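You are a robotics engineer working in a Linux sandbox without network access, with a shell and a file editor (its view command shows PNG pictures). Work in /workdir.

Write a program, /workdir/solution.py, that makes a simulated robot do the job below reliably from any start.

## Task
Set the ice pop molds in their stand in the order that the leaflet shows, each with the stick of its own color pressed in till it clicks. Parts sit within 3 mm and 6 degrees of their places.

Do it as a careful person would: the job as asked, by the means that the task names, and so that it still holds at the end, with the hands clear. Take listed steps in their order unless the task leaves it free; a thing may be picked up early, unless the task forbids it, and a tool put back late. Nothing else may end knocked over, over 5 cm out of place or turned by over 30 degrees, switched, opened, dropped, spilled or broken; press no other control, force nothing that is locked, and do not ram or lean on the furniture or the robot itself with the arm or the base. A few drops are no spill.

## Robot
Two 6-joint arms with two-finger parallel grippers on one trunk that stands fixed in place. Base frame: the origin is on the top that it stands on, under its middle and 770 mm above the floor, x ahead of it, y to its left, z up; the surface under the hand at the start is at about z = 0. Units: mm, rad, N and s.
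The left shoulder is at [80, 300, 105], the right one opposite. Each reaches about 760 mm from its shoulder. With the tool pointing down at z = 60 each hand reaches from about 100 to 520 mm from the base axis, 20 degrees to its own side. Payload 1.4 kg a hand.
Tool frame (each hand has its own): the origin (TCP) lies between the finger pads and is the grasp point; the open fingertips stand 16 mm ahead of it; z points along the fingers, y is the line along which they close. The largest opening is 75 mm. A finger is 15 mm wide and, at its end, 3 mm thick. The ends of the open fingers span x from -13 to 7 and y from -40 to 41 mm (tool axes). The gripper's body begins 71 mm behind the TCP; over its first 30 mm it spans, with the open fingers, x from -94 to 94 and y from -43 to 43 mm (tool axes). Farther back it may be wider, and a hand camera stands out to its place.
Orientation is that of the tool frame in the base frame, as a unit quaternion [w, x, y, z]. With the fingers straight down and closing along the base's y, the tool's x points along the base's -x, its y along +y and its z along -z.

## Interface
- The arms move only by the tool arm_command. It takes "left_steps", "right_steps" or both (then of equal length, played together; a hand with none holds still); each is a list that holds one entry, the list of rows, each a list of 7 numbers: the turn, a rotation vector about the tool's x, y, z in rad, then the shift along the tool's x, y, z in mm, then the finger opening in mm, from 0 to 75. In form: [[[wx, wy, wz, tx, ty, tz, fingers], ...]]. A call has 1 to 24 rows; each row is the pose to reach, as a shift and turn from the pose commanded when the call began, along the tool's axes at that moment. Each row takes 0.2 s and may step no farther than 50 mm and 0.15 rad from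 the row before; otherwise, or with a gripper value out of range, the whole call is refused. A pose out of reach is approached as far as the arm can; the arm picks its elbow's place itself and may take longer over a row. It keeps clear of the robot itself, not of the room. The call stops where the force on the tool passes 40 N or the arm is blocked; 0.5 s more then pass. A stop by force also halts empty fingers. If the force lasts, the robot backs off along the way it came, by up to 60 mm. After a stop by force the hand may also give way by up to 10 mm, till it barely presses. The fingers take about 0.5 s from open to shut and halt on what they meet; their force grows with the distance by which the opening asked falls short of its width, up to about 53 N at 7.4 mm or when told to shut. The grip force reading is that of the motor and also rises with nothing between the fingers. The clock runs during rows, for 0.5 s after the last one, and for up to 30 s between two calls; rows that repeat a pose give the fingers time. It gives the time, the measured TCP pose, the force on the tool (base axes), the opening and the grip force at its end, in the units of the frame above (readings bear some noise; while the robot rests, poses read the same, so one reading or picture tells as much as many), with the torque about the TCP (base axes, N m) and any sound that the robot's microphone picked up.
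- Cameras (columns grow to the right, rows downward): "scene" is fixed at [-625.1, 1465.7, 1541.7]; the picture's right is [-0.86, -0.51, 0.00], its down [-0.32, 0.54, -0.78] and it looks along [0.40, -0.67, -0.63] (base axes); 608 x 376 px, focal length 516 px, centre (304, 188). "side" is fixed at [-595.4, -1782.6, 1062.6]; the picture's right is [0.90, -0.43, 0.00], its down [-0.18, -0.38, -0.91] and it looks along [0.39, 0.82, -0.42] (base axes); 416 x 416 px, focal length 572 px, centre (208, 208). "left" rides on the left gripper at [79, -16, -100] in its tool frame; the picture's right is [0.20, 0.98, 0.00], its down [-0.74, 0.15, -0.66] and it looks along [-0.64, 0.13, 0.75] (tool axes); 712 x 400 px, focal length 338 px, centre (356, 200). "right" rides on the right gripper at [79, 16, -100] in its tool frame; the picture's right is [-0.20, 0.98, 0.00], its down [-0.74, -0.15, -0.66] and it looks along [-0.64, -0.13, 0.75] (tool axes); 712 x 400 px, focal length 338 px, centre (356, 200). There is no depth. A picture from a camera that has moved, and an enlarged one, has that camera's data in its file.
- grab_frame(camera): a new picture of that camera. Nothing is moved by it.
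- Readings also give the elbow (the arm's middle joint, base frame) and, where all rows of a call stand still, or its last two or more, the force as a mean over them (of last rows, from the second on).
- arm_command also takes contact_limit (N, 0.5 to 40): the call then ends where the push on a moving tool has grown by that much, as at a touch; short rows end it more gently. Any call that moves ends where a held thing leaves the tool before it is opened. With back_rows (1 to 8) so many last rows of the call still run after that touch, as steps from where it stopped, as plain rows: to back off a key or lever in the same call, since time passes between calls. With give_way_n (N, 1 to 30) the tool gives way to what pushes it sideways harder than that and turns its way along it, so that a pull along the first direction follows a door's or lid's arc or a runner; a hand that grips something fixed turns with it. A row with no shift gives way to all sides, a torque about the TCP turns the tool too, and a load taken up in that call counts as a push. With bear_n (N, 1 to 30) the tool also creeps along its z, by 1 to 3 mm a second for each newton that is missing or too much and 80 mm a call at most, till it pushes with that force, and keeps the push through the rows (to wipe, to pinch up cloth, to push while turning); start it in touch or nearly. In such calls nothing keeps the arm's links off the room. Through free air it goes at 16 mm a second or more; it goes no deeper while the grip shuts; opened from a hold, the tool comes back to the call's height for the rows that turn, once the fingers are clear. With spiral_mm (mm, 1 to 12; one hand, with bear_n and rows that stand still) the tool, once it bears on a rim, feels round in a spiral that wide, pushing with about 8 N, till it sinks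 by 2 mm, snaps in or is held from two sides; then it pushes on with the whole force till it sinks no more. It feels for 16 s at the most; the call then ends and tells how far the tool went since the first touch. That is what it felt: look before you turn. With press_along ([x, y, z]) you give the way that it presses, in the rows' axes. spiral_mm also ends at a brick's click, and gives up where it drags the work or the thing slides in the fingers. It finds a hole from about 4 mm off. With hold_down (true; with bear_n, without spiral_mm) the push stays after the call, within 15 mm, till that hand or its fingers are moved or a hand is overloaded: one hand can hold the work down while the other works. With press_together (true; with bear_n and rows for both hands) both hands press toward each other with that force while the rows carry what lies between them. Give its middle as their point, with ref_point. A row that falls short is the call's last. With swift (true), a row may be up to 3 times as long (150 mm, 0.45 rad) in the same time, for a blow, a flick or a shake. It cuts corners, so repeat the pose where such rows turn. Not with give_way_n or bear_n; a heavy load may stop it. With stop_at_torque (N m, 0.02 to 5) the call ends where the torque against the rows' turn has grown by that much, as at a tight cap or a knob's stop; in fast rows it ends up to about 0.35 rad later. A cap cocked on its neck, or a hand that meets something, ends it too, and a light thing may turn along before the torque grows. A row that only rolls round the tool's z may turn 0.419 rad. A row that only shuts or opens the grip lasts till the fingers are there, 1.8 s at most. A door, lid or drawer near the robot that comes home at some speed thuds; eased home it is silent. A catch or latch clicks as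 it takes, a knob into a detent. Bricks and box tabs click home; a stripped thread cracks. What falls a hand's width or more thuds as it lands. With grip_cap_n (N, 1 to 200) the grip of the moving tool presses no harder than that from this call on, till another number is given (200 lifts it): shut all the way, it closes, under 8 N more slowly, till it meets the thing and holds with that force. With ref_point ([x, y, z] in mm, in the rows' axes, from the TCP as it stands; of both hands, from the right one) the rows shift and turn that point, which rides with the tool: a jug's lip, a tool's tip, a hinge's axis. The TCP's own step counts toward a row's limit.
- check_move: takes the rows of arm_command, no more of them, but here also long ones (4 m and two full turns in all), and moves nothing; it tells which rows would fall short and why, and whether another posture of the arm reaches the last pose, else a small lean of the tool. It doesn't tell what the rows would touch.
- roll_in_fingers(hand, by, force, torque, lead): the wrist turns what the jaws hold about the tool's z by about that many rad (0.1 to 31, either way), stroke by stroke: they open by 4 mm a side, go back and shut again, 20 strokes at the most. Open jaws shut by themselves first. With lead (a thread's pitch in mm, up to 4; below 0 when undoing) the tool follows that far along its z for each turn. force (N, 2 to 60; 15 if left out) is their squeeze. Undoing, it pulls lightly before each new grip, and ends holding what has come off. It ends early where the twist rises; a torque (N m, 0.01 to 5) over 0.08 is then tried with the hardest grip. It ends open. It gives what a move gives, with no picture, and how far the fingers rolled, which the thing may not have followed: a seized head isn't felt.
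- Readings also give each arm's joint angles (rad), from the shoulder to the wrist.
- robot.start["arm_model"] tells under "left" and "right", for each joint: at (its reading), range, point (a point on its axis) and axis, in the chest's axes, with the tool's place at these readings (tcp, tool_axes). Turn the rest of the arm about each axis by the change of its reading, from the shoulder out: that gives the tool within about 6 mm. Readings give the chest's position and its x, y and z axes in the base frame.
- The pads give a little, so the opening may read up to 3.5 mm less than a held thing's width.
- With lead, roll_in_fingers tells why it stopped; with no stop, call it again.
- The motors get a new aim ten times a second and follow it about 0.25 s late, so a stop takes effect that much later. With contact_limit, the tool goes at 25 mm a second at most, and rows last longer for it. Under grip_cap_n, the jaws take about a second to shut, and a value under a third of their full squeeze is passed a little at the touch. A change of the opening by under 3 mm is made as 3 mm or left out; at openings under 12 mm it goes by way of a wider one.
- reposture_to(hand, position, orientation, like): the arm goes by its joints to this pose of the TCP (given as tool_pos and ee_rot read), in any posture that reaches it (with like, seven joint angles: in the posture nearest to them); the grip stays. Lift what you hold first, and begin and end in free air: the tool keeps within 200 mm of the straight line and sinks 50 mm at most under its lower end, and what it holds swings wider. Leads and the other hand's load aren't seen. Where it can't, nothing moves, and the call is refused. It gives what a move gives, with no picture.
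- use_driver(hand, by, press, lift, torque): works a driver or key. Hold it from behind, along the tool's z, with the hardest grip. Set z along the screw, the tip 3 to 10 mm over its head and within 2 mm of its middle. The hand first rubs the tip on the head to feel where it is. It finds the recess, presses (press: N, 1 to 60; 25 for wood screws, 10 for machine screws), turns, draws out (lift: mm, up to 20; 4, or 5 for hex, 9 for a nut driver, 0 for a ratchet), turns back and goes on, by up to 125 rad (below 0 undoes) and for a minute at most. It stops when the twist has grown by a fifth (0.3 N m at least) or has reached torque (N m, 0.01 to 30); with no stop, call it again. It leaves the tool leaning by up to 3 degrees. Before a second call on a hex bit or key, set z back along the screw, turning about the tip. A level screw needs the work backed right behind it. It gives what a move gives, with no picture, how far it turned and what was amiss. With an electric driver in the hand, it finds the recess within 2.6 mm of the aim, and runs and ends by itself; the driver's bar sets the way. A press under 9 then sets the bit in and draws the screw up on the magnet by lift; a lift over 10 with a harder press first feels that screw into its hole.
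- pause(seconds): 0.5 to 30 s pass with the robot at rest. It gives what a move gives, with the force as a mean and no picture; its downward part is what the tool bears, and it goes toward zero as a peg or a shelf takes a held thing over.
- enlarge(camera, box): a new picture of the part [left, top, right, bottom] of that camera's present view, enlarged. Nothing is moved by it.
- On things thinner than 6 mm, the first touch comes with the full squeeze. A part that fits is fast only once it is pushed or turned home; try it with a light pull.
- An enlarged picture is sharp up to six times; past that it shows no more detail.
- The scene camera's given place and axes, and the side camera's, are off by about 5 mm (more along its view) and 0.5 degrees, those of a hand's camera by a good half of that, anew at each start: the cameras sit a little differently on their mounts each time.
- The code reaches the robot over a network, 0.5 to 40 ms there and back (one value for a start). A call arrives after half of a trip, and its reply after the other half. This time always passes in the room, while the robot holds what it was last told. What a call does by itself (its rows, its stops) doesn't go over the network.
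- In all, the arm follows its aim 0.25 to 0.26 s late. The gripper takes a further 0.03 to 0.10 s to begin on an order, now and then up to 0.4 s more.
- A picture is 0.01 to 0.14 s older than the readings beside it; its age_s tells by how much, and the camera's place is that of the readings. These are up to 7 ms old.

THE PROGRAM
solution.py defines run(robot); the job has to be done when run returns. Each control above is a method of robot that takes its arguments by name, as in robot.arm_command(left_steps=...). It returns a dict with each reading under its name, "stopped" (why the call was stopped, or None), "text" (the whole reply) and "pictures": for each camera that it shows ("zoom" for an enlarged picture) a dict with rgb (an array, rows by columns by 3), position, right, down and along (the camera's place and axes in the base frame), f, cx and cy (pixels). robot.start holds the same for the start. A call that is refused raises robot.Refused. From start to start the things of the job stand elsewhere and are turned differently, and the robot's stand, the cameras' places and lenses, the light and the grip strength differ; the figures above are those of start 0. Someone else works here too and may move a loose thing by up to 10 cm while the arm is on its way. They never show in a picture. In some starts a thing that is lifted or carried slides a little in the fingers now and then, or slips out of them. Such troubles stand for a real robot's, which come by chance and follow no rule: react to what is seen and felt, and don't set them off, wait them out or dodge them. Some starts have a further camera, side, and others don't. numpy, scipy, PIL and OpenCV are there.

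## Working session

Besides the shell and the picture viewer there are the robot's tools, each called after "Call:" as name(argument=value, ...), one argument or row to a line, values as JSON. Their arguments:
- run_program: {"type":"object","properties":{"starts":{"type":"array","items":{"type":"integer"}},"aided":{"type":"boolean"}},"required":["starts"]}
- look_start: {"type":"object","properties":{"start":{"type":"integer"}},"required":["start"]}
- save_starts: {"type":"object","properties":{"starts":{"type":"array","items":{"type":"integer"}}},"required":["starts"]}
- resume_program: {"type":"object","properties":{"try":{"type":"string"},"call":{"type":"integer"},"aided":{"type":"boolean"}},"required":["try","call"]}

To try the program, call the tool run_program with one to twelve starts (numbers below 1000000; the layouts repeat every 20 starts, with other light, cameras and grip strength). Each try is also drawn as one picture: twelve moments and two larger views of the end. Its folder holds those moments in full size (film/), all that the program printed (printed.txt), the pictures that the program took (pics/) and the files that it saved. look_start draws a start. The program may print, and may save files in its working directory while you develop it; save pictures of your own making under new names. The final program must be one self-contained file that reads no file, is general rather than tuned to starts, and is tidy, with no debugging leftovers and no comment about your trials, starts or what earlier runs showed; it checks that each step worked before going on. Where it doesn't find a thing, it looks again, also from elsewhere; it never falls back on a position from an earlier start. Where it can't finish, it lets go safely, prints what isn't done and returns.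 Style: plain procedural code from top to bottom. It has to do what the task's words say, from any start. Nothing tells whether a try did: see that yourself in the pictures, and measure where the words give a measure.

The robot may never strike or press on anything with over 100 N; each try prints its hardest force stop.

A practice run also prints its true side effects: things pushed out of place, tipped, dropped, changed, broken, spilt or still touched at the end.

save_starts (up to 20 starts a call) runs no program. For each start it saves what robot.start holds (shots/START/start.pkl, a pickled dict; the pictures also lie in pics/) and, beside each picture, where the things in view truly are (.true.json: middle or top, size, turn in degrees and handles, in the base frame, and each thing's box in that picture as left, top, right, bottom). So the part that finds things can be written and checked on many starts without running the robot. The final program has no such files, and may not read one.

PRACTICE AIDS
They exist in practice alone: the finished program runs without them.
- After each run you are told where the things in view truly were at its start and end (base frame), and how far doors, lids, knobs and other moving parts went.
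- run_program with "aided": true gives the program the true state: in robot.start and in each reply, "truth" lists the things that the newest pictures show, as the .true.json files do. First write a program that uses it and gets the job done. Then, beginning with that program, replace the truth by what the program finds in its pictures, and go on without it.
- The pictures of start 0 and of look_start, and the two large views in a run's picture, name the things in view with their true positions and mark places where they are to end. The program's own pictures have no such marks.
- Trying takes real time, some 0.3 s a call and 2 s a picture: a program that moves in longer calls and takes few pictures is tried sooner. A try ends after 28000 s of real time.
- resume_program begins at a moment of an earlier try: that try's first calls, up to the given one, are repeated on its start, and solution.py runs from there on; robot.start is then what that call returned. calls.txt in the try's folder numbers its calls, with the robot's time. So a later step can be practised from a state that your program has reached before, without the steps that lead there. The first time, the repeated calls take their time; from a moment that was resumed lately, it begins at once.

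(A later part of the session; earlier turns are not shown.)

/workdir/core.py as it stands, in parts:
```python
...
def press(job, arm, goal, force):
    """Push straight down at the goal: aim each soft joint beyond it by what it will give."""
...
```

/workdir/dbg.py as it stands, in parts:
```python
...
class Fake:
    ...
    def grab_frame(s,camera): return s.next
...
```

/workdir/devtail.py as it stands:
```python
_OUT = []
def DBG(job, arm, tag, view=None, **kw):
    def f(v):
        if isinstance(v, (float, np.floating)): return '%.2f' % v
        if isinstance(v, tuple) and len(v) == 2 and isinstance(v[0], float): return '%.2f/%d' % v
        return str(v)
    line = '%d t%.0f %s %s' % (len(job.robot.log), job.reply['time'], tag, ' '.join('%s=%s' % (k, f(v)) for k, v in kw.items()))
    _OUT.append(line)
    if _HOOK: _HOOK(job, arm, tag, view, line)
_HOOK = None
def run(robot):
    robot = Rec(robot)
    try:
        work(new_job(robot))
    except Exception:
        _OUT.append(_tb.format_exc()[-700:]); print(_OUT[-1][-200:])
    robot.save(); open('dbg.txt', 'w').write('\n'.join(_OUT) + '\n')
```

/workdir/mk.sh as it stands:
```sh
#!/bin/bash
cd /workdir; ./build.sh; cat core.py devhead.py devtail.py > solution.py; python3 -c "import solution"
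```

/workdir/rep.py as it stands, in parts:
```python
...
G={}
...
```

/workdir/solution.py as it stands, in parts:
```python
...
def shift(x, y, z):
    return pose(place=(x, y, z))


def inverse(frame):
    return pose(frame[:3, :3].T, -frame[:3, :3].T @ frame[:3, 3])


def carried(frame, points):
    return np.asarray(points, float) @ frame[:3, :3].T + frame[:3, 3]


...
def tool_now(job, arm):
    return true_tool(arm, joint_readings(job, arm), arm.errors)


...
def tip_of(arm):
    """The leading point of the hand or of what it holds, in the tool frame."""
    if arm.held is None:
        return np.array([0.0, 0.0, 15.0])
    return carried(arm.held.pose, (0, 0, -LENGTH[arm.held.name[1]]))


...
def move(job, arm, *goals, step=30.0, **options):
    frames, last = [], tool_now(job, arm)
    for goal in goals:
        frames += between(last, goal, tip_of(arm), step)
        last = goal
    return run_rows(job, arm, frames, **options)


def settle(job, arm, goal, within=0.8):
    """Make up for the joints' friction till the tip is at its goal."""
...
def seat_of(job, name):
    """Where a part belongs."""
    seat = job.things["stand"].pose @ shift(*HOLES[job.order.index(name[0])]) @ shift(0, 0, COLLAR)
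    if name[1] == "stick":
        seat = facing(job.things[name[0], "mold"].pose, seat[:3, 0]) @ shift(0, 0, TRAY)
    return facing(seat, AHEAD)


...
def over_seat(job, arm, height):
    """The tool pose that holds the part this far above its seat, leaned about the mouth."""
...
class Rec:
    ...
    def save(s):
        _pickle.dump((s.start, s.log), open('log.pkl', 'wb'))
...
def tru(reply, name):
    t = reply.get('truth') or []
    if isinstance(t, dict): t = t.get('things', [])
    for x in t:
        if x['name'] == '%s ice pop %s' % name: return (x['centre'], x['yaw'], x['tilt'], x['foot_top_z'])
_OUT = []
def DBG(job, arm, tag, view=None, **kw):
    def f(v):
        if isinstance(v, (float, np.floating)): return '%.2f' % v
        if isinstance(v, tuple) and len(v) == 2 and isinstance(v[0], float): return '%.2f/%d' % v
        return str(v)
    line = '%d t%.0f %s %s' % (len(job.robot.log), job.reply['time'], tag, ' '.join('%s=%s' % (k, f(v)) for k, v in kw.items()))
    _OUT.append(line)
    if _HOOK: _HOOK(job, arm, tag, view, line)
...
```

```bash
cd /workdir && cat rep.py calls.py dbg.py mont.py; ls runs; cat runs/010_start3/dbg.txt | cut -c1-220 | tail -60
```

```text
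# replay a recorded run offline:  rep.py RUN [pattern ...] -> draws the views whose debug line matches
import sys,glob,pickle,cv2,re,importlib.util,os,numpy as np
run=sys.argv[1]; run=glob.glob(f'/workdir/runs/*{run}*')[-1]
pat=sys.argv[2] if len(sys.argv)>2 else None
src=os.environ.get('SRC',run+'/solution.py')
spec=importlib.util.spec_from_file_location('sol',src); S=importlib.util.module_from_spec(spec); spec.loader.exec_module(S)
start,log=pickle.load(open(run+'/log.pkl','rb'))
files={c:sorted((f for f in glob.glob(f'{run}/pics/*_{c}.png') if '/000_' not in f),key=lambda f:int(os.path.basename(f).split('_')[0])) for c in ('left','right','scene','side','zoom')}
class End(BaseException): pass
class Replay:
    class Refused(Exception): pass
    def __init__(s): s.start=start; s.i=0; s.n={c:0 for c in files}
    def __getattr__(s,name):
        def call(**kw):
            if s.i>=len(log): raise End()
            n,k,r=log[s.i]; s.i+=1
            if n!=name: print('DIVERGED at',s.i,n,name); raise End()
            if isinstance(r,tuple): raise s.Refused(r[1])
            r=dict(r)
            if r.get('pictures'):
                r['pictures']={c:dict(p) for c,p in r['pictures'].items()}
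                for c,p in r['pictures'].items():
                    p['rgb']=cv2.imread(files[c][s.n[c]])[...,::-1].copy(); s.n[c]+=1
            return r
        return call
ims=[]
def draw(job,arm,view,line):
    im=np.ascontiguousarray(view.image.astype(np.uint8)[...,::-1])
    def dots(pix,ok,col):
        for p,o in zip(pix,ok): cv2.circle(im,tuple(np.round(np.clip(p,-1e4,1e4)*8).astype(int).tolist()),6,col if o else (0,0,255),-1,cv2.LINE_AA,3)
    for n,(pts,nor,off,clear) in S.measure_things(job,view,view.camera,{n:t.pose for n,t in job.things.items()},3).items():
        dots(S.project(view,view.camera,pts),clear&(np.abs(off)<1.6),(0,255,0) if n=='stand' else (255,255,255))
    if arm.held is not None and hasattr(view,'fingers'):
        for h in S.part_hulls(view,view.mount,arm.held.name,arm.held.pose,True): cv2.polylines(im,[np.round(h).astype(np.int32)],True,(255,255,0),1)
    im=np.ascontiguousarray(im[::-1,::-1]); cv2.rectangle(im,(0,0),(712,18),(0,0,0),-1); cv2.putText(im,line[:90],(2,13),0,0.45,(255,255,255),1)
    return im
def hook(job,arm,tag,view,line):
    if os.environ.get('V'): print(line)
    if pat and view is not None and re.search(pat,line): ims.append(draw(job,arm,view,line))
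    if os.environ.get('STOP') and len(job.robot.log)>=int(os.environ['STOP']):
        G['job']=job;G['arm']=arm;G['view']=view; raise End()
G={}
S._HOOK=hook; S.Rec.save=lambda s:None
os.chdir('/tmp')
try: S.run(Replay())
except End: pass
if ims:
    ims=ims[-int(os.environ.get('N',6)):]; cols=2 if len(ims)<=6 else 3
    while len(ims)%cols: ims.append(np.zeros_like(ims[0]))
    cv2.imwrite('/workdir/v/a.png',np.vstack([np.hstack(ims[k:k+cols]) for k in range(0,len(ims),cols)]))
if os.environ.get('POST'): exec(open(os.environ['POST']).read())
import sys,glob,pickle,numpy as np
run=glob.glob(f'/workdir/runs/*{sys.argv[1]}*')[-1]
start,log=pickle.load(open(run+'/log.pkl','rb'))
a=int(sys.argv[2]); b=int(sys.argv[3]) if len(sys.argv)>3 else len(log)
for i,(n,k,r) in list(enumerate(log,1))[a-1 if a>0 else a:b]:
    if isinstance(r,tuple): print(i,n,r); continue
    if n=='arm_command':
        h='left' if 'left_steps' in k else 'right'; rows=k[h+'_steps'][0]
        print(i,'t',r['time'],h[0],len(rows),np.round(rows[-1],1).tolist(),'->',r[h+'_tool_pos'],'F',r[h+'_force'],'w',r[h+'_gripper_width'],r.get('heard',''),(r['stopped'] or '')[:150],'OUT' if 'out of reach' in r['text'] else '')
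    else: print(i,n,k)
import numpy as np, cv2, pickle
from core import *
def draw(job,view,scale=1,arm=None):
    im=np.ascontiguousarray(view.image.astype(np.uint8)[...,::-1])
    im=cv2.resize(im,None,fx=scale,fy=scale,interpolation=cv2.INTER_CUBIC)
    def dots(pix,ok,col):
        for p,o in zip(pix,ok):
            cv2.circle(im,tuple(np.round(((p+0.5)*scale-0.5)*8).astype(int).tolist()),6,col if o else (0,0,255),-1,cv2.LINE_AA,3)
    ed=measure_things(job,view,view.camera,{n:t.pose for n,t in job.things.items()},3)
    for n,(pts,nor,off,clear) in ed.items():
        dots(project(view,view.camera,pts),clear&(np.abs(off)<1.6),(0,255,0) if n=='stand' else (255,255,255))
    return im[::-1,::-1]
def montage(ims,cols,out):
    ims=list(ims)
    while len(ims)%cols: ims.append(np.zeros_like(ims[0]))
    cv2.imwrite(out,np.vstack([np.hstack(ims[k:k+cols]) for k in range(0,len(ims),cols)]))
class Fake:
    def __init__(s,start): s.start=start; s.next=None
    def grab_frame(s,camera): return s.next
def short(n): return n if n=='stand' else n[0][:3]+'_'+n[1][0]
def yaw(T): return (np.degrees(np.arctan2(T[1,0],T[0,0]))+90)%180-90
import sys,cv2,numpy as np
out=sys.argv[1]; cols=int(sys.argv[2]); rot=sys.argv[3]=='r'
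ims=[cv2.imread(f) for f in sys.argv[4:]]
if rot: ims=[i[::-1,::-1] for i in ims]
h=max(i.shape[0] for i in ims); w=max(i.shape[1] for i in ims)
ims=[cv2.copyMakeBorder(np.ascontiguousarray(i),0,h-i.shape[0],0,w-i.shape[1],cv2.BORDER_CONSTANT) for i in ims]
while len(ims)%cols: ims.append(np.zeros_like(ims[0]))
cv2.imwrite(out,np.vstack([np.hstack(ims[k:k+cols]) for k in range(0,len(ims),cols)]))
002_start1
003_start0
004_start1
005_start3
006_start1
006_start6
007_start1
008_start1
008_start4
009_start1
010_start1
010_start2
010_start3
258 t293 lower miss=[ 0.1 -0.3 -2.2]
261 t297 press 8 miss=[ 1.1  0.8 -2.7 -0.  -0.1 -0.1] F=[1.5, -0.7, 5.8] M=[0.02, -0.05, 0.01] heard= dq=[ 0.   0.1  0.5 -0.7  0.2  0.1] give=[ 0.   2.1  1.5  0.9 -0.8  0.1]
263 t300 press 14 miss=[ 0.5 -0.5 -3.  -0.2  0.4 -0.1] F=[1.2, 0.5, 11.1] M=[0.06, -0.12, 0.0] heard= dq=[-0.1  0.4  0.1  0.  -0.1 -0. ] give=[ 0.   3.7  2.7  1.6 -1.5  0.2]
265 t304 press 20 miss=[ 0.2 -0.4 -3.2 -0.5  0.5 -0.1] F=[0.2, -0.6, 15.8] M=[0.09, -0.19, -0.02] heard= dq=[-0.1  0.6 -0.2  0.4 -0.   0.1] give=[ 0.   5.3  3.9  2.3 -2.1  0.3]
267 t308 press 27 miss=[-0.3 -2.8 -6.1 -0.8  0.6 -0.1] F=[-0.9, -0.3, 24.2] M=[0.23, -0.26, -0.09] heard= dq=[-0.2  0.3  0.7 -0.1  0.1 -0.1] give=[ 0.   7.2  5.2  3.1 -2.8  0.4]
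269 t311 press 34 miss=[ -1.7  -2.1 -10.7  -1.5   1.2  -0.3] F=[-0.4, -0.8, 28.1] M=[0.22, -0.26, -0.06] heard=snap dq=[0.1 1.1 0.6 0.3 0.3 0.2] give=[ 0.   9.1  6.6  3.9 -3.6  0.5]
273 t315 clicked seen=0.63/57 clicked=True off=[-0.6 -0.2 -0.6  0.6  0.8  0.1]
273 t315 == green stick tilt=20.00
275 t318 above seen=0.78/78
277 t319 around seen=0.85/91
282 t326 held share=0.96 count=94 change=[-1.2 -0.2  1.9 -0.3 -0.4  0. ]
286 t330 lower miss=[-0.2 -0.3  0.7]
287 t332 lower miss=[-0.1  1.3 -2.6]
291 t336 press 8 miss=[ 1.4 -1.  -2.9 -0.4  0.  -0. ] F=[4.2, 1.4, 6.9] M=[-0.04, -0.02, -0.01] heard= dq=[-0.1  0.3  0.2 -0.3  0.3 -0.2] give=[ 0.   1.9  1.5  0.3 -0.2  0.1]
293 t339 press 14 miss=[ 0.2 -1.2 -3.  -0.6  0.2  0.1] F=[-0.2, -0.5, 9.5] M=[-0.07, -0.06, 0.01] heard= dq=[ 0.   0.2  0.4 -0.1  0.4 -0.2] give=[ 0.   3.3  2.6  0.5 -0.4  0.2]
295 t343 press 20 miss=[ 1.  -0.2 -3.7 -0.8  0.4  0.2] F=[0.3, 0.3, 17.2] M=[-0.21, -0.11, 0.01] heard=snap dq=[ 0.1  0.8 -0.3  0.3  0.4 -0.2] give=[ 0.   4.8  3.7  0.7 -0.6  0.2]
299 t347 clicked seen=0.81/57 clicked=True off=[-0.4  0.3 -0.6 -0.   0.6  0.7]
299 t347 == teal stick tilt=42.50
301 t349 above seen=0.86/72
303 t350 around seen=0.78/103
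308 t357 held share=0.94 count=109 change=[ 0.8 -0.1  1.9  0.4 -0.6 -0.1]
313 t362 lower miss=[ 0.5 -0.6  5.1]
314 t364 lower miss=[ 0.4 -0.2 -3.5]
320 t369 press 8 miss=[-0.9  0.2 -0.9 -0.2 -0.1  0.3] F=[0.1, 0.5, 7.2] M=[-0.03, -0.01, -0.03] heard= dq=[ 0.1 -0.   0.3 -0.2  0.1 -0.2] give=[ 0.   2.5  1.6  1.6 -3.2  0.2]
322 t373 press 14 miss=[-0.7 -1.3 -1.6 -0.3  0.1  0.1] F=[-0.9, -0.1, 12.8] M=[-0.01, -0.05, -0.04] heard= dq=[ 0.  -0.2  0.7 -0.2  0.  -0.1] give=[ 0.   4.3  2.9  2.8 -5.6  0.3]
324 t376 press 20 miss=[-1.2 -2.2 -2.7 -0.9  0.4 -0.4] F=[-0.7, -3.8, 17.0] M=[0.08, -0.1, -0.03] heard=snap dq=[ 0.1  0.6 -0.6  1.4  0.1  0.5] give=[ 0.   6.2  4.1  4.  -7.9  0.5]
328 t380 clicked seen=0.83/63 clicked=True off=[-0.7  0.8 -0.3  0.6 -0.   0.2]
328 t380 == blue stick tilt=32.50
330 t384 above seen=0.80/86
332 t386 around seen=0.87/100
339 t395 held share=0.95 count=103 change=[-0.7  0.5  1.3  0.4 -0.7  0.1]
346 t401 lower miss=[-0.9 -1.   4.8]
347 t403 lower miss=[ 1.2 -1.5 -4.6]
349 t406 press 8 miss=[-1.   0.2  2.1  0.1 -0.1 -0. ] F=[-0.6, 0.6, 7.8] M=[0.01, -0.03, 0.0] heard= dq=[ 0.2 -0.2 -0.2  0.4  0.1  0.2] give=[ 0.   2.2  1.6  1.2 -2.   0.2]
351 t410 press 14 miss=[-1.1 -0.1 -1.9 -0.2 -0.   0.1] F=[-0.4, 0.6, 12.3] M=[-0.01, -0.13, -0.04] heard= dq=[ 0.2 -0.1  0.5 -0.2  0.1  0. ] give=[ 0.   3.8  2.8  2.  -3.4  0.3]
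353 t413 press 20 miss=[-0.3 -0.7 -4.  -0.3  0.6  0.4] F=[-0.1, 1.8, 18.2] M=[-0.08, -0.03, -0.05] heard=snap dq=[-0.2  0.1  0.6 -0.4 -0.5 -0.4] give=[ 0.   5.4  4.   2.9 -4.9  0.4]
357 t417 clicked seen=0.77/64 clicked=True off=[-0.9 -0.1 -0.7  0.7  0.8  0.7]
357 t417 == purple stick tilt=22.50
359 t420 above seen=0.89/81
361 t422 around seen=0.87/93
367 t429 held share=0.95 count=96 change=[-1.4  0.1  3.6  0.5 -0.1  0. ]
370 t432 lower miss=[-0.7  1.3  0.3]
371 t434 lower miss=[ 1.1  0.8 -2.9]
373 t437 press 8 miss=[-0.4  0.2 -2.4 -0.2 -0.4 -0.1] F=[-3.1, -3.4, 3.0] M=[0.09, -0.03, 0.0] heard= dq=[ 0.3 -0.2  0.8 -0.6  0.6  0.3] give=[ 0.   1.9  1.5  0.5 -0.7  0.1]
375 t440 press 14 miss=[-0.4  0.1 -2.4 -0.5  0.3 -0. ] F=[1.3, 2.1, 12.2] M=[0.01, -0.09, -0.05] heard= dq=[ 0.1  0.4 -0.1  0.3  0.2  0.1] give=[ 0.   3.3  2.6  0.8 -1.2  0.2]
377 t444 press 20 miss=[-0.7  0.1 -2.8 -0.6  0.1  0.1] F=[0.1, 0.0, 16.7] M=[0.08, -0.15, -0.04] heard= dq=[0.3 0.3 0.1 0.1 0.4 0.1] give=[ 0.   4.7  3.7  1.1 -1.7  0.3]
379 t448 press 27 miss=[-0.4 -0.4 -5.3 -0.8  0.4  0.2] F=[0.4, -1.0, 21.9] M=[-0.03, -0.09, -0.04] heard=snap dq=[ 0.1  0.5  0.4 -0.1  0.2 -0.1] give=[ 0.   6.3  5.1  1.5 -2.3  0.5]
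383 t451 clicked seen=0.89/57 clicked=True off=[-0.9  0.9 -0.6  0.3  1.1  1. ]
383 t451 == pink stick tilt=20.00
385 t454 above seen=0.78/78
387 t456 around seen=0.82/84
393 t462 held share=0.96 count=94 change=[-1.2  0.1  2.2  0.4  0.1 -0.5]
397 t466 lower miss=[ 0.3 -0.6  2.4]
398 t468 lower miss=[-0.4  0.3 -2.3]
401 t472 press 8 miss=[ 1.   1.  -2.4 -0.1 -0.3  0.1] F=[0.0, 0.4, 5.7] M=[0.02, -0.03, -0.01] heard= dq=[ 0.2  0.1  0.5 -0.7  0.3  0. ] give=[ 0.   1.6  1.5  0.4 -0.4  0.1]
403 t475 press 14 miss=[ 0.9 -0.7 -2.3  0.  -0.1 -0.1] F=[-0.3, -0.1, 11.6] M=[0.02, -0.11, -0.03] heard= dq=[-0.2 -0.1  0.6 -0.6  0.1 -0. ] give=[ 0.   2.8  2.6  0.6 -0.6  0.2]
405 t479 press 20 miss=[ 0.8 -0.7 -2.7 -0.4  0.  -0.2] F=[-0.4, 0.7, 16.8] M=[0.08, -0.11, -0.03] heard= dq=[-0.   0.2  0.3 -0.2  0.4  0.1] give=[ 0.   4.1  3.7  0.9 -0.9  0.3]
407 t482 press 27 miss=[ 1.3 -1.  -5.8 -0.9  0.6 -0.3] F=[-0.3, -1.4, 21.2] M=[0.26, -0.21, -0.02] heard= dq=[-0.1  0.9  0.2 -0.   0.3  0.1] give=[ 0.   5.5  5.   1.2 -1.2  0.4]
409 t486 press 34 miss=[-0.1 -1.9 -8.3 -1.4  0.8 -0.1] F=[1.6, -1.5, 25.7] M=[0.68, -0.25, -0.03] heard=snap dq=[ 0.   1.   0.6 -0.1  0.5 -0. ] give=[ 0.   6.9  6.3  1.5 -1.5  0.4]
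413 t489 clicked seen=0.72/58 clicked=True off=[-0.5 -0.5 -0.5  0.4  0.7  0.6]
```

```bash
cd /workdir && grep -n -A12 "green stick" runs/010_start2/dbg.txt | cut -c1-260 | head -60; ls runs/010_start2 runs/010_start2/film
```

```text
85:226 t272 == green stick tilt=20.00
86-228 t275 above seen=0.92/77
87-230 t277 around seen=0.89/89
88-234 t283 held share=0.95 count=94 change=[-0.2 -0.2  0.6  0.1  0.  -0.1]
89-237 t286 lower miss=[ 0.3  1.7 -0.8]
90-238 t288 lower miss=[-0.3  0.6 21.5]
91:238 t288 !! green stick it does not go in stop=None at=[347.6 -88.9 165.7]
92-242 t292 search truth=([355.0, -87.0, 125.0], -90.0, 3, [71.0, 179.0]) found=False
93-244 t293 search truth=([355.0, -87.0, 125.0], -90.0, 3, [71.0, 179.0]) found=False
94-246 t296 search truth=([355.0, -87.0, 125.0], -90.0, 3, [71.0, 179.0]) found=False
95-248 t298 search truth=([355.0, -87.0, 125.0], -90.0, 3, [71.0, 179.0]) found=False
96-250 t301 search truth=([355.0, -87.0, 125.0], -90.0, 3, [71.0, 179.0]) found=False
97-252 t304 search truth=([355.0, -87.0, 125.0], -90.0, 3, [71.0, 179.0]) found=False
98:252 t304 !! skip green stick 
99-252 t304 == teal stick tilt=42.50
100-254 t306 above seen=0.94/66
101-256 t307 around seen=0.76/103
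102-262 t314 held share=0.97 count=106 change=[ 1.   0.8  2.  -0.1 -1.9 -0.1]
103-268 t320 lower miss=[-0.1 -0.9  3.2]
104-269 t321 lower miss=[-1.3  1.5 -2.9]
105-273 t326 press 8 miss=[ 1.7 -1.3 -2.2  0.1  0.5 -0.3] F=[-2.2, -7.1, 3.1] M=[0.08, -0.15, -0.05] heard=snap dq=[-0.4 -0.1  0.5 -0.4 -0.5  0.1] give=[ 0.   2.5  1.6  1.6 -3.9  0.4]
106-277 t330 clicked seen=1.00/57 clicked=True off=[-0.3  0.7 -0.2 -0.7  0.5 -1. ]
107-277 t330 == blue stick tilt=30.00
108-279 t334 above seen=0.86/83
109-281 t336 around seen=0.88/99
110-286 t343 held share=0.97 count=102 change=[ 0.1 -0.4  1.5  0.3  0.4  0.4]
runs/010_start2:
calls.txt
dbg.txt
film
film.png
log.pkl
pics
printed.txt
solution.py

runs/010_start2/film:
00_0s.png
01_25s.png
02_48s.png
03_73s.png
04_98s.png
05_127s.png
06_151s.png
07_187s.png
08_234s.png
09_292s.png
10_363s.png
11_427s.png
```

```bash
cd /workdir && for r in 010_start1 010_start2; do grep -E "==|lower|!!|search" runs/$r/dbg.txt | grep -A40 "red stick\|green stick" | awk '!/search/ || !s[$5 $6 $7]++' | cut -c1-200 | tail -42; done; python3 calls.py 010_start2 234 241
```

```text
168 t197 == red stick tilt=37.50
188 t216 lower miss=[-0.1 -0.7 -4.9]
189 t218 lower miss=[ 1.3 -1.5 -0.4]
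196 t225 == orange stick tilt=27.50
209 t241 lower miss=[ 0.3 -1.5  0.9]
210 t242 lower miss=[-0.8 -0.5 -2.7]
217 t250 == yellow stick tilt=20.00
229 t262 lower miss=[-1.3  0.9  0.8]
230 t264 lower miss=[-1.5 -0.4 -2.2]
236 t270 == green stick tilt=20.00
247 t283 lower miss=[ 0.6 -0.  -0. ]
248 t285 lower miss=[ 0.9  0.1 19.3]
248 t285 !! green stick it does not go in stop=None at=[350.3 -93.  163.4]
252 t289 search truth=([355.0, -99.0, 124.0], -84.0, 12, [67.0, 182.0]) found=False
262 t301 !! skip green stick 
262 t301 == teal stick tilt=37.50
275 t315 lower miss=[0.7 0.2 3.3]
276 t317 lower miss=[-0.8 -0.4 -3.4]
289 t332 == blue stick tilt=25.00
304 t350 lower miss=[-0.9  0.2  1.5]
305 t352 lower miss=[-0.5  1.  -3.2]
317 t368 == purple stick tilt=20.00
330 t382 lower miss=[ 0.3  0.1 -1.6]
331 t384 lower miss=[-1.  -0.9 -1. ]
345 t400 == pink stick tilt=20.00
356 t412 lower miss=[0.1 0.3 0.1]
357 t414 lower miss=[-0.2 -0.  -0.3]
160 t194 == red stick tilt=42.50
176 t211 lower miss=[-0.7  1.5  1.4]
177 t212 lower miss=[-0.3 -0.1 -1.5]
182 t218 == orange stick tilt=30.00
194 t234 lower miss=[ 0.2 -0.8  3.6]
195 t236 lower miss=[-0.7  0.9 -3.8]
201 t242 == yellow stick tilt=22.50
214 t256 lower miss=[0.6 0.6 0.4]
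215 t258 lower miss=[-0.8 -0.5 -1.6]
226 t272 == green stick tilt=20.00
237 t286 lower miss=[ 0.3  1.7 -0.8]
238 t288 lower miss=[-0.3  0.6 21.5]
238 t288 !! green stick it does not go in stop=None at=[347.6 -88.9 165.7]
242 t292 search truth=([355.0, -87.0, 125.0], -90.0, 3, [71.0, 179.0]) found=False
252 t304 !! skip green stick 
252 t304 == teal stick tilt=42.50
268 t320 lower miss=[-0.1 -0.9  3.2]
269 t321 lower miss=[-1.3  1.5 -2.9]
277 t330 == blue stick tilt=30.00
291 t347 lower miss=[0.7 0.1 3.3]
292 t349 lower miss=[ 0.8  1.  21. ]
292 t349 !! blue stick it does not go in stop=None at=[288.5  43.8 164.6]
296 t354 search truth=([296.0, 29.0, 122.0], -88.0, 17, [64.0, 181.0]) found=False
306 t366 !! skip blue stick 
306 t366 == purple stick tilt=20.00
319 t379 lower miss=[-0.3 -0.7  2.3]
320 t381 lower miss=[-0.1  0.8 23.4]
320 t381 !! purple stick it does not go in stop=None at=[289.4 -23.1 164.4]
324 t385 search truth=([295.0, -39.0, 120.0], -90.0, 19, [61.0, 179.0]) found=False
334 t397 !! skip purple stick 
334 t397 == pink stick tilt=20.00
347 t409 lower miss=[ 1.3 -4.2  9. ]
347 t409 !! pink stick it does not go in stop=None at=[290.7 -91.6 196.7]
351 t414 search truth=([296.0, -107.0, 112.0], -89.0, 29, [52.0, 171.0]) found=False
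361 t426 !! skip pink stick 
234 grab_frame {'camera': 'right'}
235 t 284.3 r 3 [0.0, 0.0, -0.0, 1.6, 6.1, 17.6, 0.0] -> [357.6, -96.7, 206.5] F [-0.7, 0.1, 0.1] w 21.1   
236 t 285.0 r 1 [-0.0, -0.0, 0.0, 0.8, 0.4, 0.8, 0.0] -> [357.8, -96.6, 205.0] F [3.7, 2.9, 3.8] w 21.1   
237 t 286.0 r 2 [-0.0, -0.0, 0.0, 6.5, 2.2, 16.2, 0.0] -> [357.6, -94.8, 186.6] F [0.9, 1.6, 2.1] w 21.1   
238 t 287.5 r 5 [0.0, -0.0, -0.0, 15.0, 2.9, 40.4, 0.0] -> [354.1, -98.1, 164.2] F [-0.4, 0.5, 9.6] w 21.1   
239 t 288.6 r 1 [0, 0, 0, 0, 0, 0, 75] -> [355.8, -96.9, 144.2] F [-0.2, 0.2, 0.7] w 74.7   
240 t 289.6 r 2 [0.0, -0.0, 0.0, -16.6, -4.8, -45.7, 75.0] -> [355.9, -97.1, 193.2] F [-2.1, -3.1, -3.8] w 74.7   
241 t 291.8 r 8 [-0.0, 0.1, -0.0, 76.7, -202.0, -8.3, 75.0] -> [303.9, -305.5, 193.2] F [4.7, 1.0, 3.9] w 74.7   
```

View /workdir/runs/010_start2/film.png

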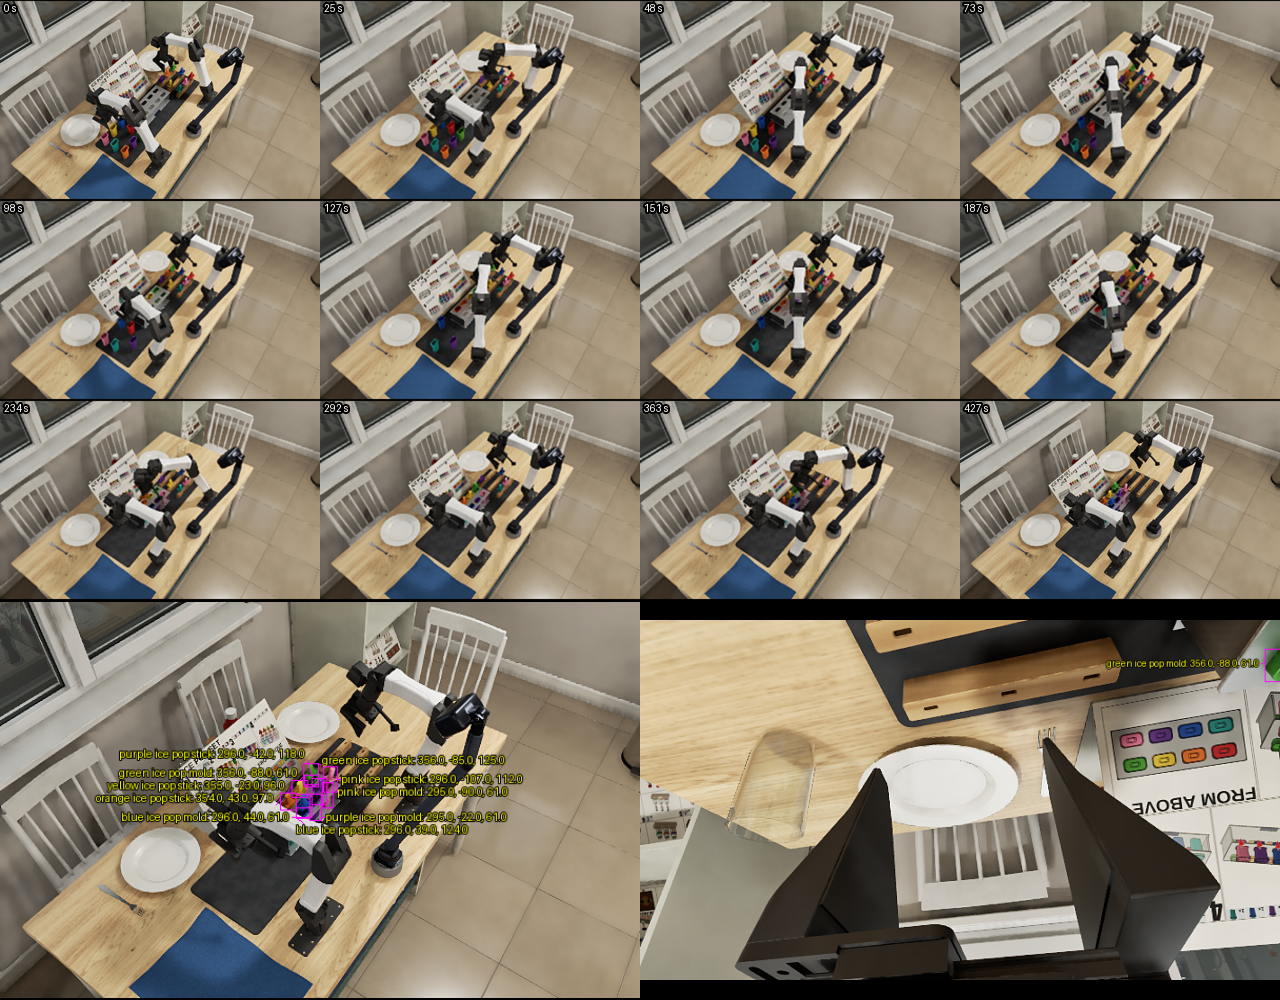

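```bash
cd /workdir && ls runs/010_start2/pics | head -30 | tr '\n' ' '; python3 - <<'E'
import cv2,glob,os
fs=sorted((f for f in glob.glob('runs/010_start2/pics/*_left.png')),key=lambda f:int(os.path.basename(f).split('_')[0]))
print(fs[:8])
a=cv2.imread(fs[1])[::-1,::-1]; b=cv2.imread(fs[2])[::-1,::-1]
import numpy as np
im=np.vstack([a[130:400],b[130:400]])
cv2.imwrite('v/a.png',cv2.resize(im,None,fx=2,fy=2,interpolation=cv2.INTER_CUBIC))
E
```

```text
000_left.json 000_left.png 000_right.json 000_right.png 000_scene.json 000_scene.png 000_side.json 000_side.png 004_left.json 004_left.png 007_left.json 007_left.png 009_left.json 009_left.png 011_left.json 011_left.png 014_left.json 014_left.png 016_left.json 016_left.png 018_right.json 018_right.png 021_right.json 021_right.png 023_right.json 023_right.png 026_right.json 026_right.png 028_right.json 028_right.png ['runs/010_start2/pics/000_left.png', 'runs/010_start2/pics/004_left.png', 'runs/010_start2/pics/007_left.png', 'runs/010_start2/pics/009_left.png', 'runs/010_start2/pics/011_left.png', 'runs/010_start2/pics/014_left.png', 'runs/010_start2/pics/016_left.png', 'runs/010_start2/pics/033_left.png']
```

View /workdir/v/a.png

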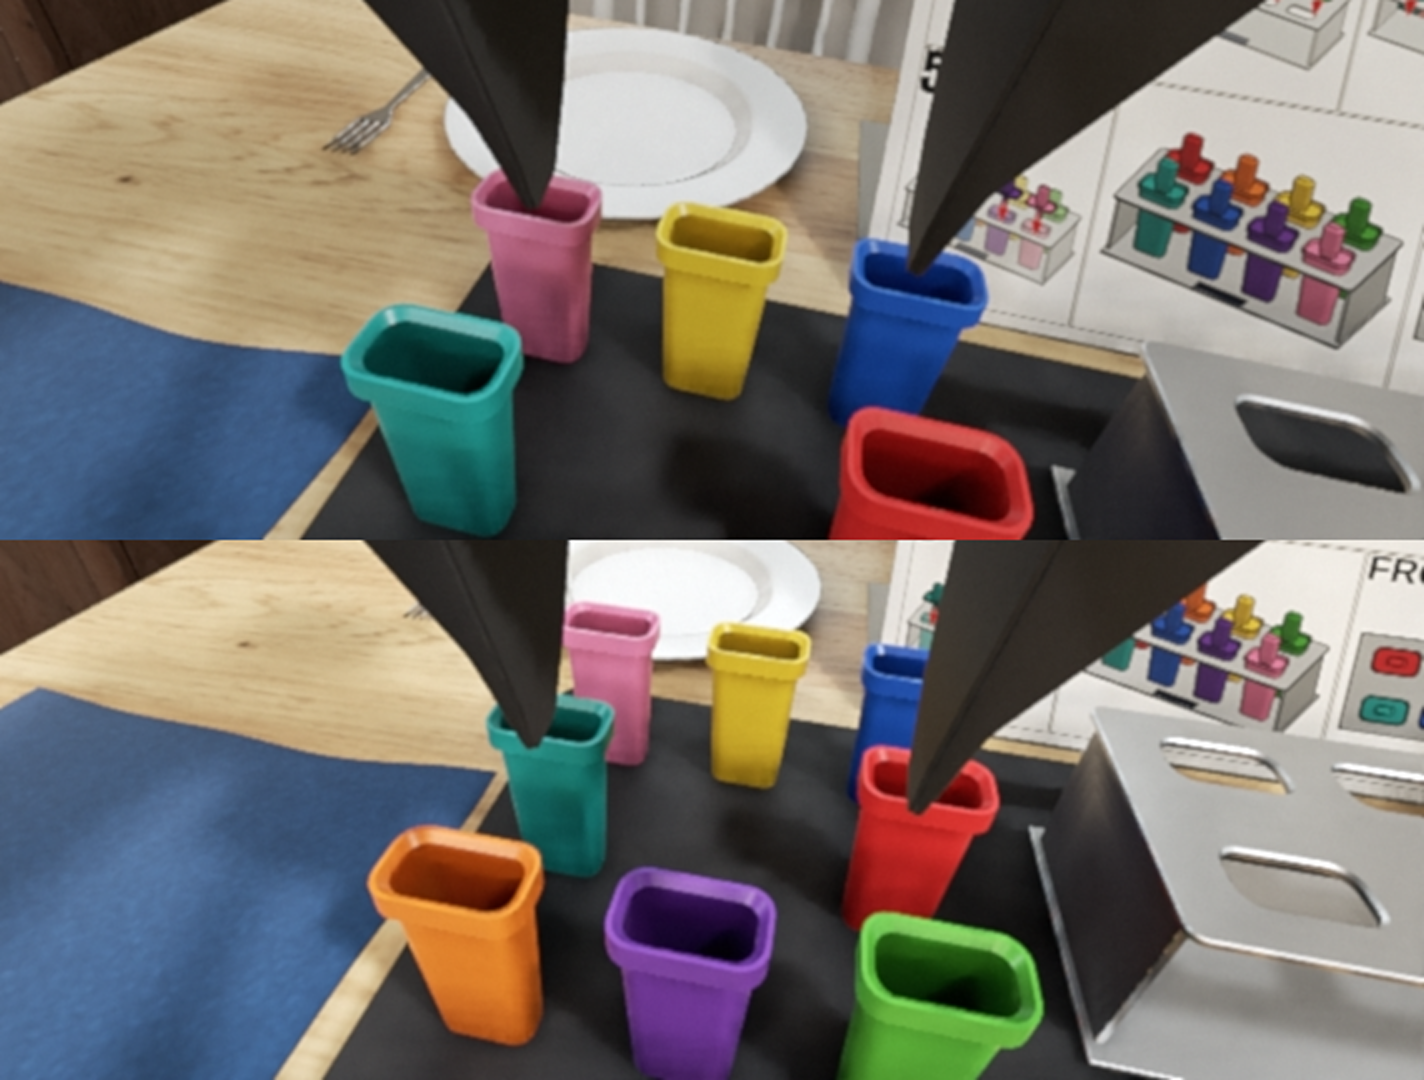

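```bash
cd /workdir && cat > freeze.py <<'E'
# freeze.py RUN CALL EXPERIMENT.py : solution.py = core + the job as it was at that call + experiment(job)
import sys,os,subprocess,pickle,base64,zlib
run,call,exp=sys.argv[1:4]
open('/tmp/post.py','w').write('''
import pickle
job=G['job']; n=len(job.robot.log); job.robot=None; job.reply=None
for t in job.things.values():
    for k in list(vars(t)):
        if k=='view': delattr(t,k)
pickle.dump(job,open('/tmp/job.pkl','wb')); print('frozen at call',n)
''')
subprocess.run(['python3','rep.py',run],env=dict(os.environ,STOP=call,POST='/tmp/post.py'))
blob=base64.b64encode(zlib.compress(open('/tmp/job.pkl','rb').read())).decode()
subprocess.run('./mk.sh')
open('solution.py','a').write('\n'+open(exp).read()+f'''
def run(robot):
    import base64, zlib
    robot = Rec(robot)
    job = _pickle.loads(zlib.decompress(base64.b64decode({blob!r})))
    job.robot, job.reply = robot, robot.start
    try:
        experiment(job)
    except Exception:
        _OUT.append(_tb.format_exc()[-700:]); print(_OUT[-1][-300:])
    robot.save(); open('dbg.txt', 'w').write('\\n'.join(_OUT) + '\\n')
''')
E
cat > e1.py <<'E'
def experiment(job):
    arm = job.arms['right']
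    def at(h, dx, dy): return shift(dx, dy, 0) @ over_seat(job, arm, h)
    def tip(): return carried(inverse(seat_of(job, arm.held.name)), carried(tool_now(job, arm), tip_of(arm))) + [0, 0, 106]
    for dx, dy in [(0,0),(0,0),(-4,0),(-2,0),(2,0),(4,0),(0,-8),(0,-5),(0,-2),(0,2),(0,5),(0,8),(0,0)]:
        move(job, arm, at(40, dx, dy)); settle(job, arm, at(38, dx, dy), 0.8)
        a = tip()
        move(job, arm, at(12, dx, dy), step=7)
        DBG(job, arm, 'probe', d=(dx, dy), before=a, after=tip(), F=job.reply['right_force'], heard=job.reply.get('heard'), truth=tru(job.reply, arm.held.name))
        if (dx,dy)==(0,0):
            r=job.robot.grab_frame(camera='right')
            DBG(job, arm, 'truth', stick=tru(r, arm.held.name), mold=tru(r, ('green','mold')))
E
python3 freeze.py 010_start2 237 e1.py; head -3 runs/010_start2/calls.txt; sed -n 236,239p runs/010_start2/calls.txt | cut -c1-200
```

```text
frozen at call 237
1 1.6 s arm_command
2 3.3 s arm_command
3 4.4 s arm_command
236 285.0 s arm_command
237 286.0 s arm_command
238 287.5 s arm_command
239 288.6 s arm_command
```

Call:
resume_program(
  try="010_start2",
  call=237,
  aided=true,
)

```text
start 2: the program ran to its end; ended at 356 s after 85 calls; force stops 0; side effects: pop stick green is still touched; picture: runs/011_start2/film.png
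truly, at the start (base frame, mm): red ice pop mold middle [315.0, 230.0, 53.0], turned -90.0 degrees; orange ice pop mold middle [237.0, 380.0, 53.0], turned -90.0 degrees; yellow ice pop mold middle [393.0, 305.0, 53.0], turned -90.0 degrees; green ice pop mold middle [237.0, 230.0, 53.0], turned -90.0 degrees; teal ice pop mold middle [315.0, 380.0, 53.0], turned -90.0 degrees; blue ice pop mold middle [393.0, 230.0, 53.0], turned -90.0 degrees; purple ice pop mold middle [237.0, 305.0, 53.0], turned -90.0 degrees; pink ice pop mold middle [393.0, 380.0, 53.0], turned -90.0 degrees; red ice pop stick middle [237.0, -360.0, 66.0], turned -90.0 degrees; orange ice pop stick middle [392.0, -285.0, 66.0], turned -90.0 degrees; yellow ice pop stick middle [316.0, -210.0, 66.0], turned -90.0 degrees; green ice pop stick middle [392.0, -360.0, 66.0], turned -90.0 degrees; teal ice pop stick middle [236.0, -210.0, 66.0], turned -90.0 degrees; blue ice pop stick middle [316.0, -360.0, 66.0], turned -90.0 degrees; purple ice pop stick middle [392.0, -210.0, 66.0], turned -90.0 degrees; pink ice pop stick middle [237.0, -285.0, 66.0], turned -90.0 degrees
truly, at the end (base frame, mm): red ice pop mold middle [354.0, 108.0, 61.0], turned -90.0 degrees; orange ice pop mold middle [354.0, 42.0, 61.0], turned -90.0 degrees; yellow ice pop mold middle [356.0, -24.0, 61.0], turned -90.0 degrees; green ice pop mold middle [356.0, -88.0, 61.0], turned -90.0 degrees; teal ice pop mold middle [294.0, 110.0, 61.0], turned -90.0 degrees; blue ice pop mold middle [294.0, 43.0, 61.0], turned -90.0 degrees; purple ice pop mold middle [295.0, -23.0, 61.0], turned -90.0 degrees; pink ice pop mold middle [296.0, -90.0, 61.0], turned -90.0 degrees; red ice pop stick middle [354.0, 109.0,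 97.0], turned -90.0 degrees; orange ice pop stick middle [354.0, 43.0, 97.0], turned -90.0 degrees; yellow ice pop stick middle [356.0, -23.0, 96.0], turned -90.0 degrees; green ice pop stick middle [355.0, -88.0, 125.0], turned -90.0 degrees; teal ice pop stick middle [236.0, -210.0, 66.0], turned -90.0 degrees; blue ice pop stick middle [316.0, -360.0, 66.0], turned -90.0 degrees; purple ice pop stick middle [392.0, -210.0, 66.0], turned -90.0 degrees; pink ice pop stick middle [237.0, -285.0, 66.0], turned -90.0 degrees
```

```bash
cd /workdir && cat runs/011_start2/dbg.txt | cut -c1-220
```

```text
5 t290 probe d=(0, 0) before=[ 0.2 -0.  38.2] after=[ 0.1  1.7 27.6] F=[-1.8, 0.5, 7.2] heard=None truth=([354.0, -89.0, 126.0], -90.0, 1, [72.0, 179.0])
6 t290 truth stick=([354.0, -89.0, 126.0], -90.0, 1, [72.0, 179.0]) mold=([354.0, -89.0, 61.0], -90.0, 0, [17.0, 105.0])
13 t296 probe d=(0, 0) before=[ 0.4 -0.7 38.9] after=[ 0.5  0.5 27.4] F=[0.2, 1.4, 8.8] heard=None truth=([354.0, -89.0, 125.0], -90.0, 1, [72.0, 179.0])
14 t296 truth stick=([354.0, -89.0, 125.0], -90.0, 1, [72.0, 179.0]) mold=([354.0, -90.0, 61.0], -90.0, 0, [17.0, 105.0])
21 t302 probe d=(-4, 0) before=[-1.9  0.8 39.6] after=[-1.4  2.  27.3] F=[2.1, 1.0, 7.8] heard=None truth=([353.0, -90.0, 125.0], -91.0, 2, [71.0, 179.0])
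25 t306 probe d=(-2, 0) before=[-1.7  0.  38.2] after=[-1.2  1.1 27.2] F=[3.9, 3.4, 8.9] heard=None truth=([353.0, -90.0, 125.0], -90.0, 2, [72.0, 179.0])
32 t312 probe d=(2, 0) before=[-0.5 -0.2 38.6] after=[ 1.1 -0.1 27. ] F=[0.2, 1.9, 8.6] heard=None truth=([354.0, -90.0, 125.0], -90.0, 1, [72.0, 179.0])
39 t317 probe d=(4, 0) before=[ 2.6 -0.7 38.1] after=[ 2.9 -0.2 27.1] F=[0.1, 2.1, 8.1] heard=None truth=([356.0, -90.0, 125.0], -90.0, 1, [72.0, 179.0])
46 t323 probe d=(0, -8) before=[ 2.5 -3.3 41. ] after=[ 2.2 -3.7 26.7] F=[-4.1, 0.8, 2.9] heard=None truth=([355.0, -93.0, 125.0], -90.0, 3, [71.0, 179.0])
53 t329 probe d=(0, -5) before=[ -2.5 -12.6  36.7] after=[ 0.7 -6.9 13. ] F=[1.6, 1.8, 0.9] heard=None truth=([356.0, -97.0, 111.0], -90.0, 1, [57.0, 164.0])
56 t332 probe d=(0, -2) before=[ 0.5 -2.  38.5] after=[ 0.2  0.1 27.3] F=[1.6, 0.9, 11.3] heard=None truth=([354.0, -91.0, 125.0], -90.0, 1, [72.0, 179.0])
63 t338 probe d=(0, 2) before=[-0.1  2.2 37.7] after=[-0.1  2.1 27. ] F=[0.1, 0.2, 7.7] heard=None truth=([354.0, -89.0, 125.0], -90.0, 1, [72.0, 179.0])
70 t344 probe d=(0, 5) before=[-0.5  3.8 39.3] after=[ 0.6  3.7 27.4] F=[-0.1, -2.1, 7.5] heard=None truth=([355.0, -89.0, 125.0], -90.0, 1, [72.0, 179.0])
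77 t350 probe d=(0, 8) before=[-1.   5.7 38.6] after=[ 0.5  5.9 26.9] F=[0.2, -1.8, 6.8] heard=None truth=([355.0, -87.0, 125.0], -90.0, 1, [72.0, 178.0])
84 t356 probe d=(0, 0) before=[ 2.1  3.5 39.2] after=[ 1.5  3.5 27. ] F=[0.3, 0.7, 8.9] heard=None truth=([355.0, -88.0, 125.0], -90.0, 1, [71.0, 179.0])
85 t356 truth stick=([355.0, -88.0, 125.0], -90.0, 1, [71.0, 179.0]) mold=([356.0, -88.0, 61.0], -90.0, 0, [17.0, 105.0])
```

```bash
cd /workdir && for r in 008_start1 008_start4 009_start1; do echo $r; grep -E "==|lower|!!|clicked" runs/$r/dbg.txt | grep -A60 "red stick" | cut -c1-110 | tail -32; done
cat > e1.py <<'E'
def experiment(job):
    arm = job.arms['right']
    def at(h, dx, dy): return shift(dx, dy, 0) @ over_seat(job, arm, h)
    def tip(): return carried(inverse(seat_of(job, arm.held.name)), carried(tool_now(job, arm), tip_of(arm))) + [0, 0, 106]
    def say(tag): DBG(job, arm, tag, tip=tip(), F=job.reply['right_force'], heard=job.reply.get('heard'), truth=tru(job.reply, arm.held.name))
    for k in range(3):
        move(job, arm, at(70, 0, 0)); settle(job, arm, at(70, 0, 0), 0.8); say('out')
        move(job, arm, at(45, 0, 0), step=12); say('in')
        move(job, arm, at(12, 0, 0), step=7); say('down')
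    move(job, arm, at(28, 0, 0), step=7); say('back')
    for force in (10, 15, 20, 27, 34):
        press(job, arm, at(26, 0, 0), force); say('pressed')
        move(job, arm, at(16, 0, 0), step=7); say('down')
        if tip()[2] < 20: break
E
python3 freeze.py 010_start2 237 e1.py
```

```text
008_start1
008_start4
009_start1
frozen at call 237grep: runs/008_start1/dbg.txt: No such file or directory
grep: runs/008_start4/dbg.txt: No such file or directory
```

Call:
resume_program(
  try="010_start2",
  call=237,
  aided=true,
)

```text
start 2: the program ran to its end; ended at 317 s after 31 calls; force stops 0; side effects: pop stick green is still touched; picture: runs/012_start2/film.png
truly, at the start (base frame, mm): red ice pop mold middle [315.0, 230.0, 53.0], turned -90.0 degrees; orange ice pop mold middle [237.0, 380.0, 53.0], turned -90.0 degrees; yellow ice pop mold middle [393.0, 305.0, 53.0], turned -90.0 degrees; green ice pop mold middle [237.0, 230.0, 53.0], turned -90.0 degrees; teal ice pop mold middle [315.0, 380.0, 53.0], turned -90.0 degrees; blue ice pop mold middle [393.0, 230.0, 53.0], turned -90.0 degrees; purple ice pop mold middle [237.0, 305.0, 53.0], turned -90.0 degrees; pink ice pop mold middle [393.0, 380.0, 53.0], turned -90.0 degrees; red ice pop stick middle [237.0, -360.0, 66.0], turned -90.0 degrees; orange ice pop stick middle [392.0, -285.0, 66.0], turned -90.0 degrees; yellow ice pop stick middle [316.0, -210.0, 66.0], turned -90.0 degrees; green ice pop stick middle [392.0, -360.0, 66.0], turned -90.0 degrees; teal ice pop stick middle [236.0, -210.0, 66.0], turned -90.0 degrees; blue ice pop stick middle [316.0, -360.0, 66.0], turned -90.0 degrees; purple ice pop stick middle [392.0, -210.0, 66.0], turned -90.0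 degrees; pink ice pop stick middle [237.0, -285.0, 66.0], turned -90.0 degrees
truly, at the end (base frame, mm): red ice pop mold middle [354.0, 108.0, 61.0], turned -90.0 degrees; orange ice pop mold middle [354.0, 43.0, 61.0], turned -90.0 degrees; yellow ice pop mold middle [356.0, -24.0, 61.0], turned -90.0 degrees; green ice pop mold middle [356.0, -90.0, 61.0], turned -90.0 degrees; teal ice pop mold middle [294.0, 110.0, 61.0], turned -90.0 degrees; blue ice pop mold middle [294.0, 43.0, 61.0], turned -90.0 degrees; purple ice pop mold middle [295.0, -23.0, 61.0], turned -90.0 degrees; pink ice pop mold middle [296.0, -90.0, 61.0], turned -90.0 degrees; red ice pop stick middle [354.0, 109.0, 97.0], turned -90.0 degrees; orange ice pop stick middle [354.0, 43.0, 97.0], turned -90.0 degrees; yellow ice pop stick middle [356.0, -23.0, 96.0], turned -90.0 degrees; green ice pop stick middle [356.0, -88.0, 113.0], turned -90.0 degrees; teal ice pop stick middle [236.0, -210.0, 66.0], turned -90.0 degrees; blue ice pop stick middle [316.0, -360.0, 66.0], turned -90.0 degrees; purple ice pop stick middle [392.0, -210.0, 66.0], turned -90.0 degrees; pink ice pop stick middle [237.0, -285.0, 66.0], turned -90.0 degrees
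```

```bash
cd /workdir && cat runs/012_start2/dbg.txt | cut -c1-200
```

```text
6 t290 out tip=[-0.2 -0.  71.1] F=[-0.7, -2.2, -1.7] heard=None truth=([354.0, -90.0, 169.0], -90.0, 0, [116.0, 222.0])
7 t292 in tip=[-0.8  0.2 44.3] F=[2.3, 0.7, 1.0] heard=None truth=([354.0, -89.0, 142.0], -90.0, 1, [89.0, 195.0])
8 t293 down tip=[-0.2  0.8 27.2] F=[0.4, 0.6, 9.4] heard=None truth=([354.0, -89.0, 125.0], -90.0, 2, [72.0, 179.0])
14 t298 out tip=[ 0.5  0.9 69.5] F=[0.6, 0.5, 0.8] heard=None truth=([355.0, -89.0, 167.0], -90.0, 1, [114.0, 220.0])
15 t299 in tip=[ 0.7 -0.3 44.2] F=[2.1, 2.9, 1.2] heard=None truth=([356.0, -89.0, 142.0], -90.0, 1, [89.0, 195.0])
16 t301 down tip=[ 0.4  0.8 27.3] F=[0.4, 1.3, 7.7] heard=None truth=([354.0, -90.0, 125.0], -90.0, 2, [71.0, 179.0])
22 t305 out tip=[-0.2 -0.  71.3] F=[-0.8, -0.6, -1.6] heard=None truth=([355.0, -90.0, 169.0], -90.0, 0, [116.0, 222.0])
23 t306 in tip=[-0.5  0.7 43.3] F=[3.2, 1.5, 1.2] heard=None truth=([355.0, -89.0, 141.0], -90.0, 0, [88.0, 194.0])
24 t308 down tip=[ 0.9  0.4 27.4] F=[2.6, 2.3, 8.7] heard=None truth=([354.0, -89.0, 125.0], -90.0, 2, [71.0, 179.0])
25 t309 back tip=[-0.5  1.3 27.5] F=[-0.3, -0.9, 5.3] heard=None truth=([355.0, -89.0, 125.0], -90.0, 1, [72.0, 179.0])
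26 t311 press 10 miss=[ 0.   1.  -1.5  0.1  0.6  0.2] F=[-2.0, -1.1, 14.0] M=[0.02, 0.06, 0.0] heard= dq=[-0.1  0.5 -0.4  0.3 -0.5 -0.2] give=[ 0.   2.4  1.9  1.3 -1.5  0.3]
27 t312 pressed tip=[ 0.4  0.3 25. ] F=[-4.0, -2.1, 2.3] heard=None truth=([356.0, -89.0, 123.0], -90.0, 0, [70.0, 176.0])
28 t313 down tip=[ 0.3  0.8 25. ] F=[-0.6, 1.0, 10.8] heard=None truth=([355.0, -89.0, 123.0], -90.0, 1, [69.0, 177.0])
29 t315 press 15 miss=[ 0.9  1.5 -9.4 -0.4  1.2 -0.2] F=[0.0, 1.5, 19.6] M=[0.05, 0.02, -0.05] heard= dq=[-0.1  1.2  0.5 -0.5 -0.4  0.2] give=[ 0.   3.7  2.9  2.  -2.2  0.4]
30 t316 pressed tip=[ 0.2  1.1 15.5] F=[2.7, 3.1, 7.0] heard=None truth=([356.0, -88.0, 113.0], -90.0, 0, [60.0, 167.0])
31 t318 down tip=[ 0.4  0.5 15.5] F=[2.7, 4.4, 6.4] heard=None truth=([356.0, -88.0, 113.0], -90.0, 0, [60.0, 166.0])
```

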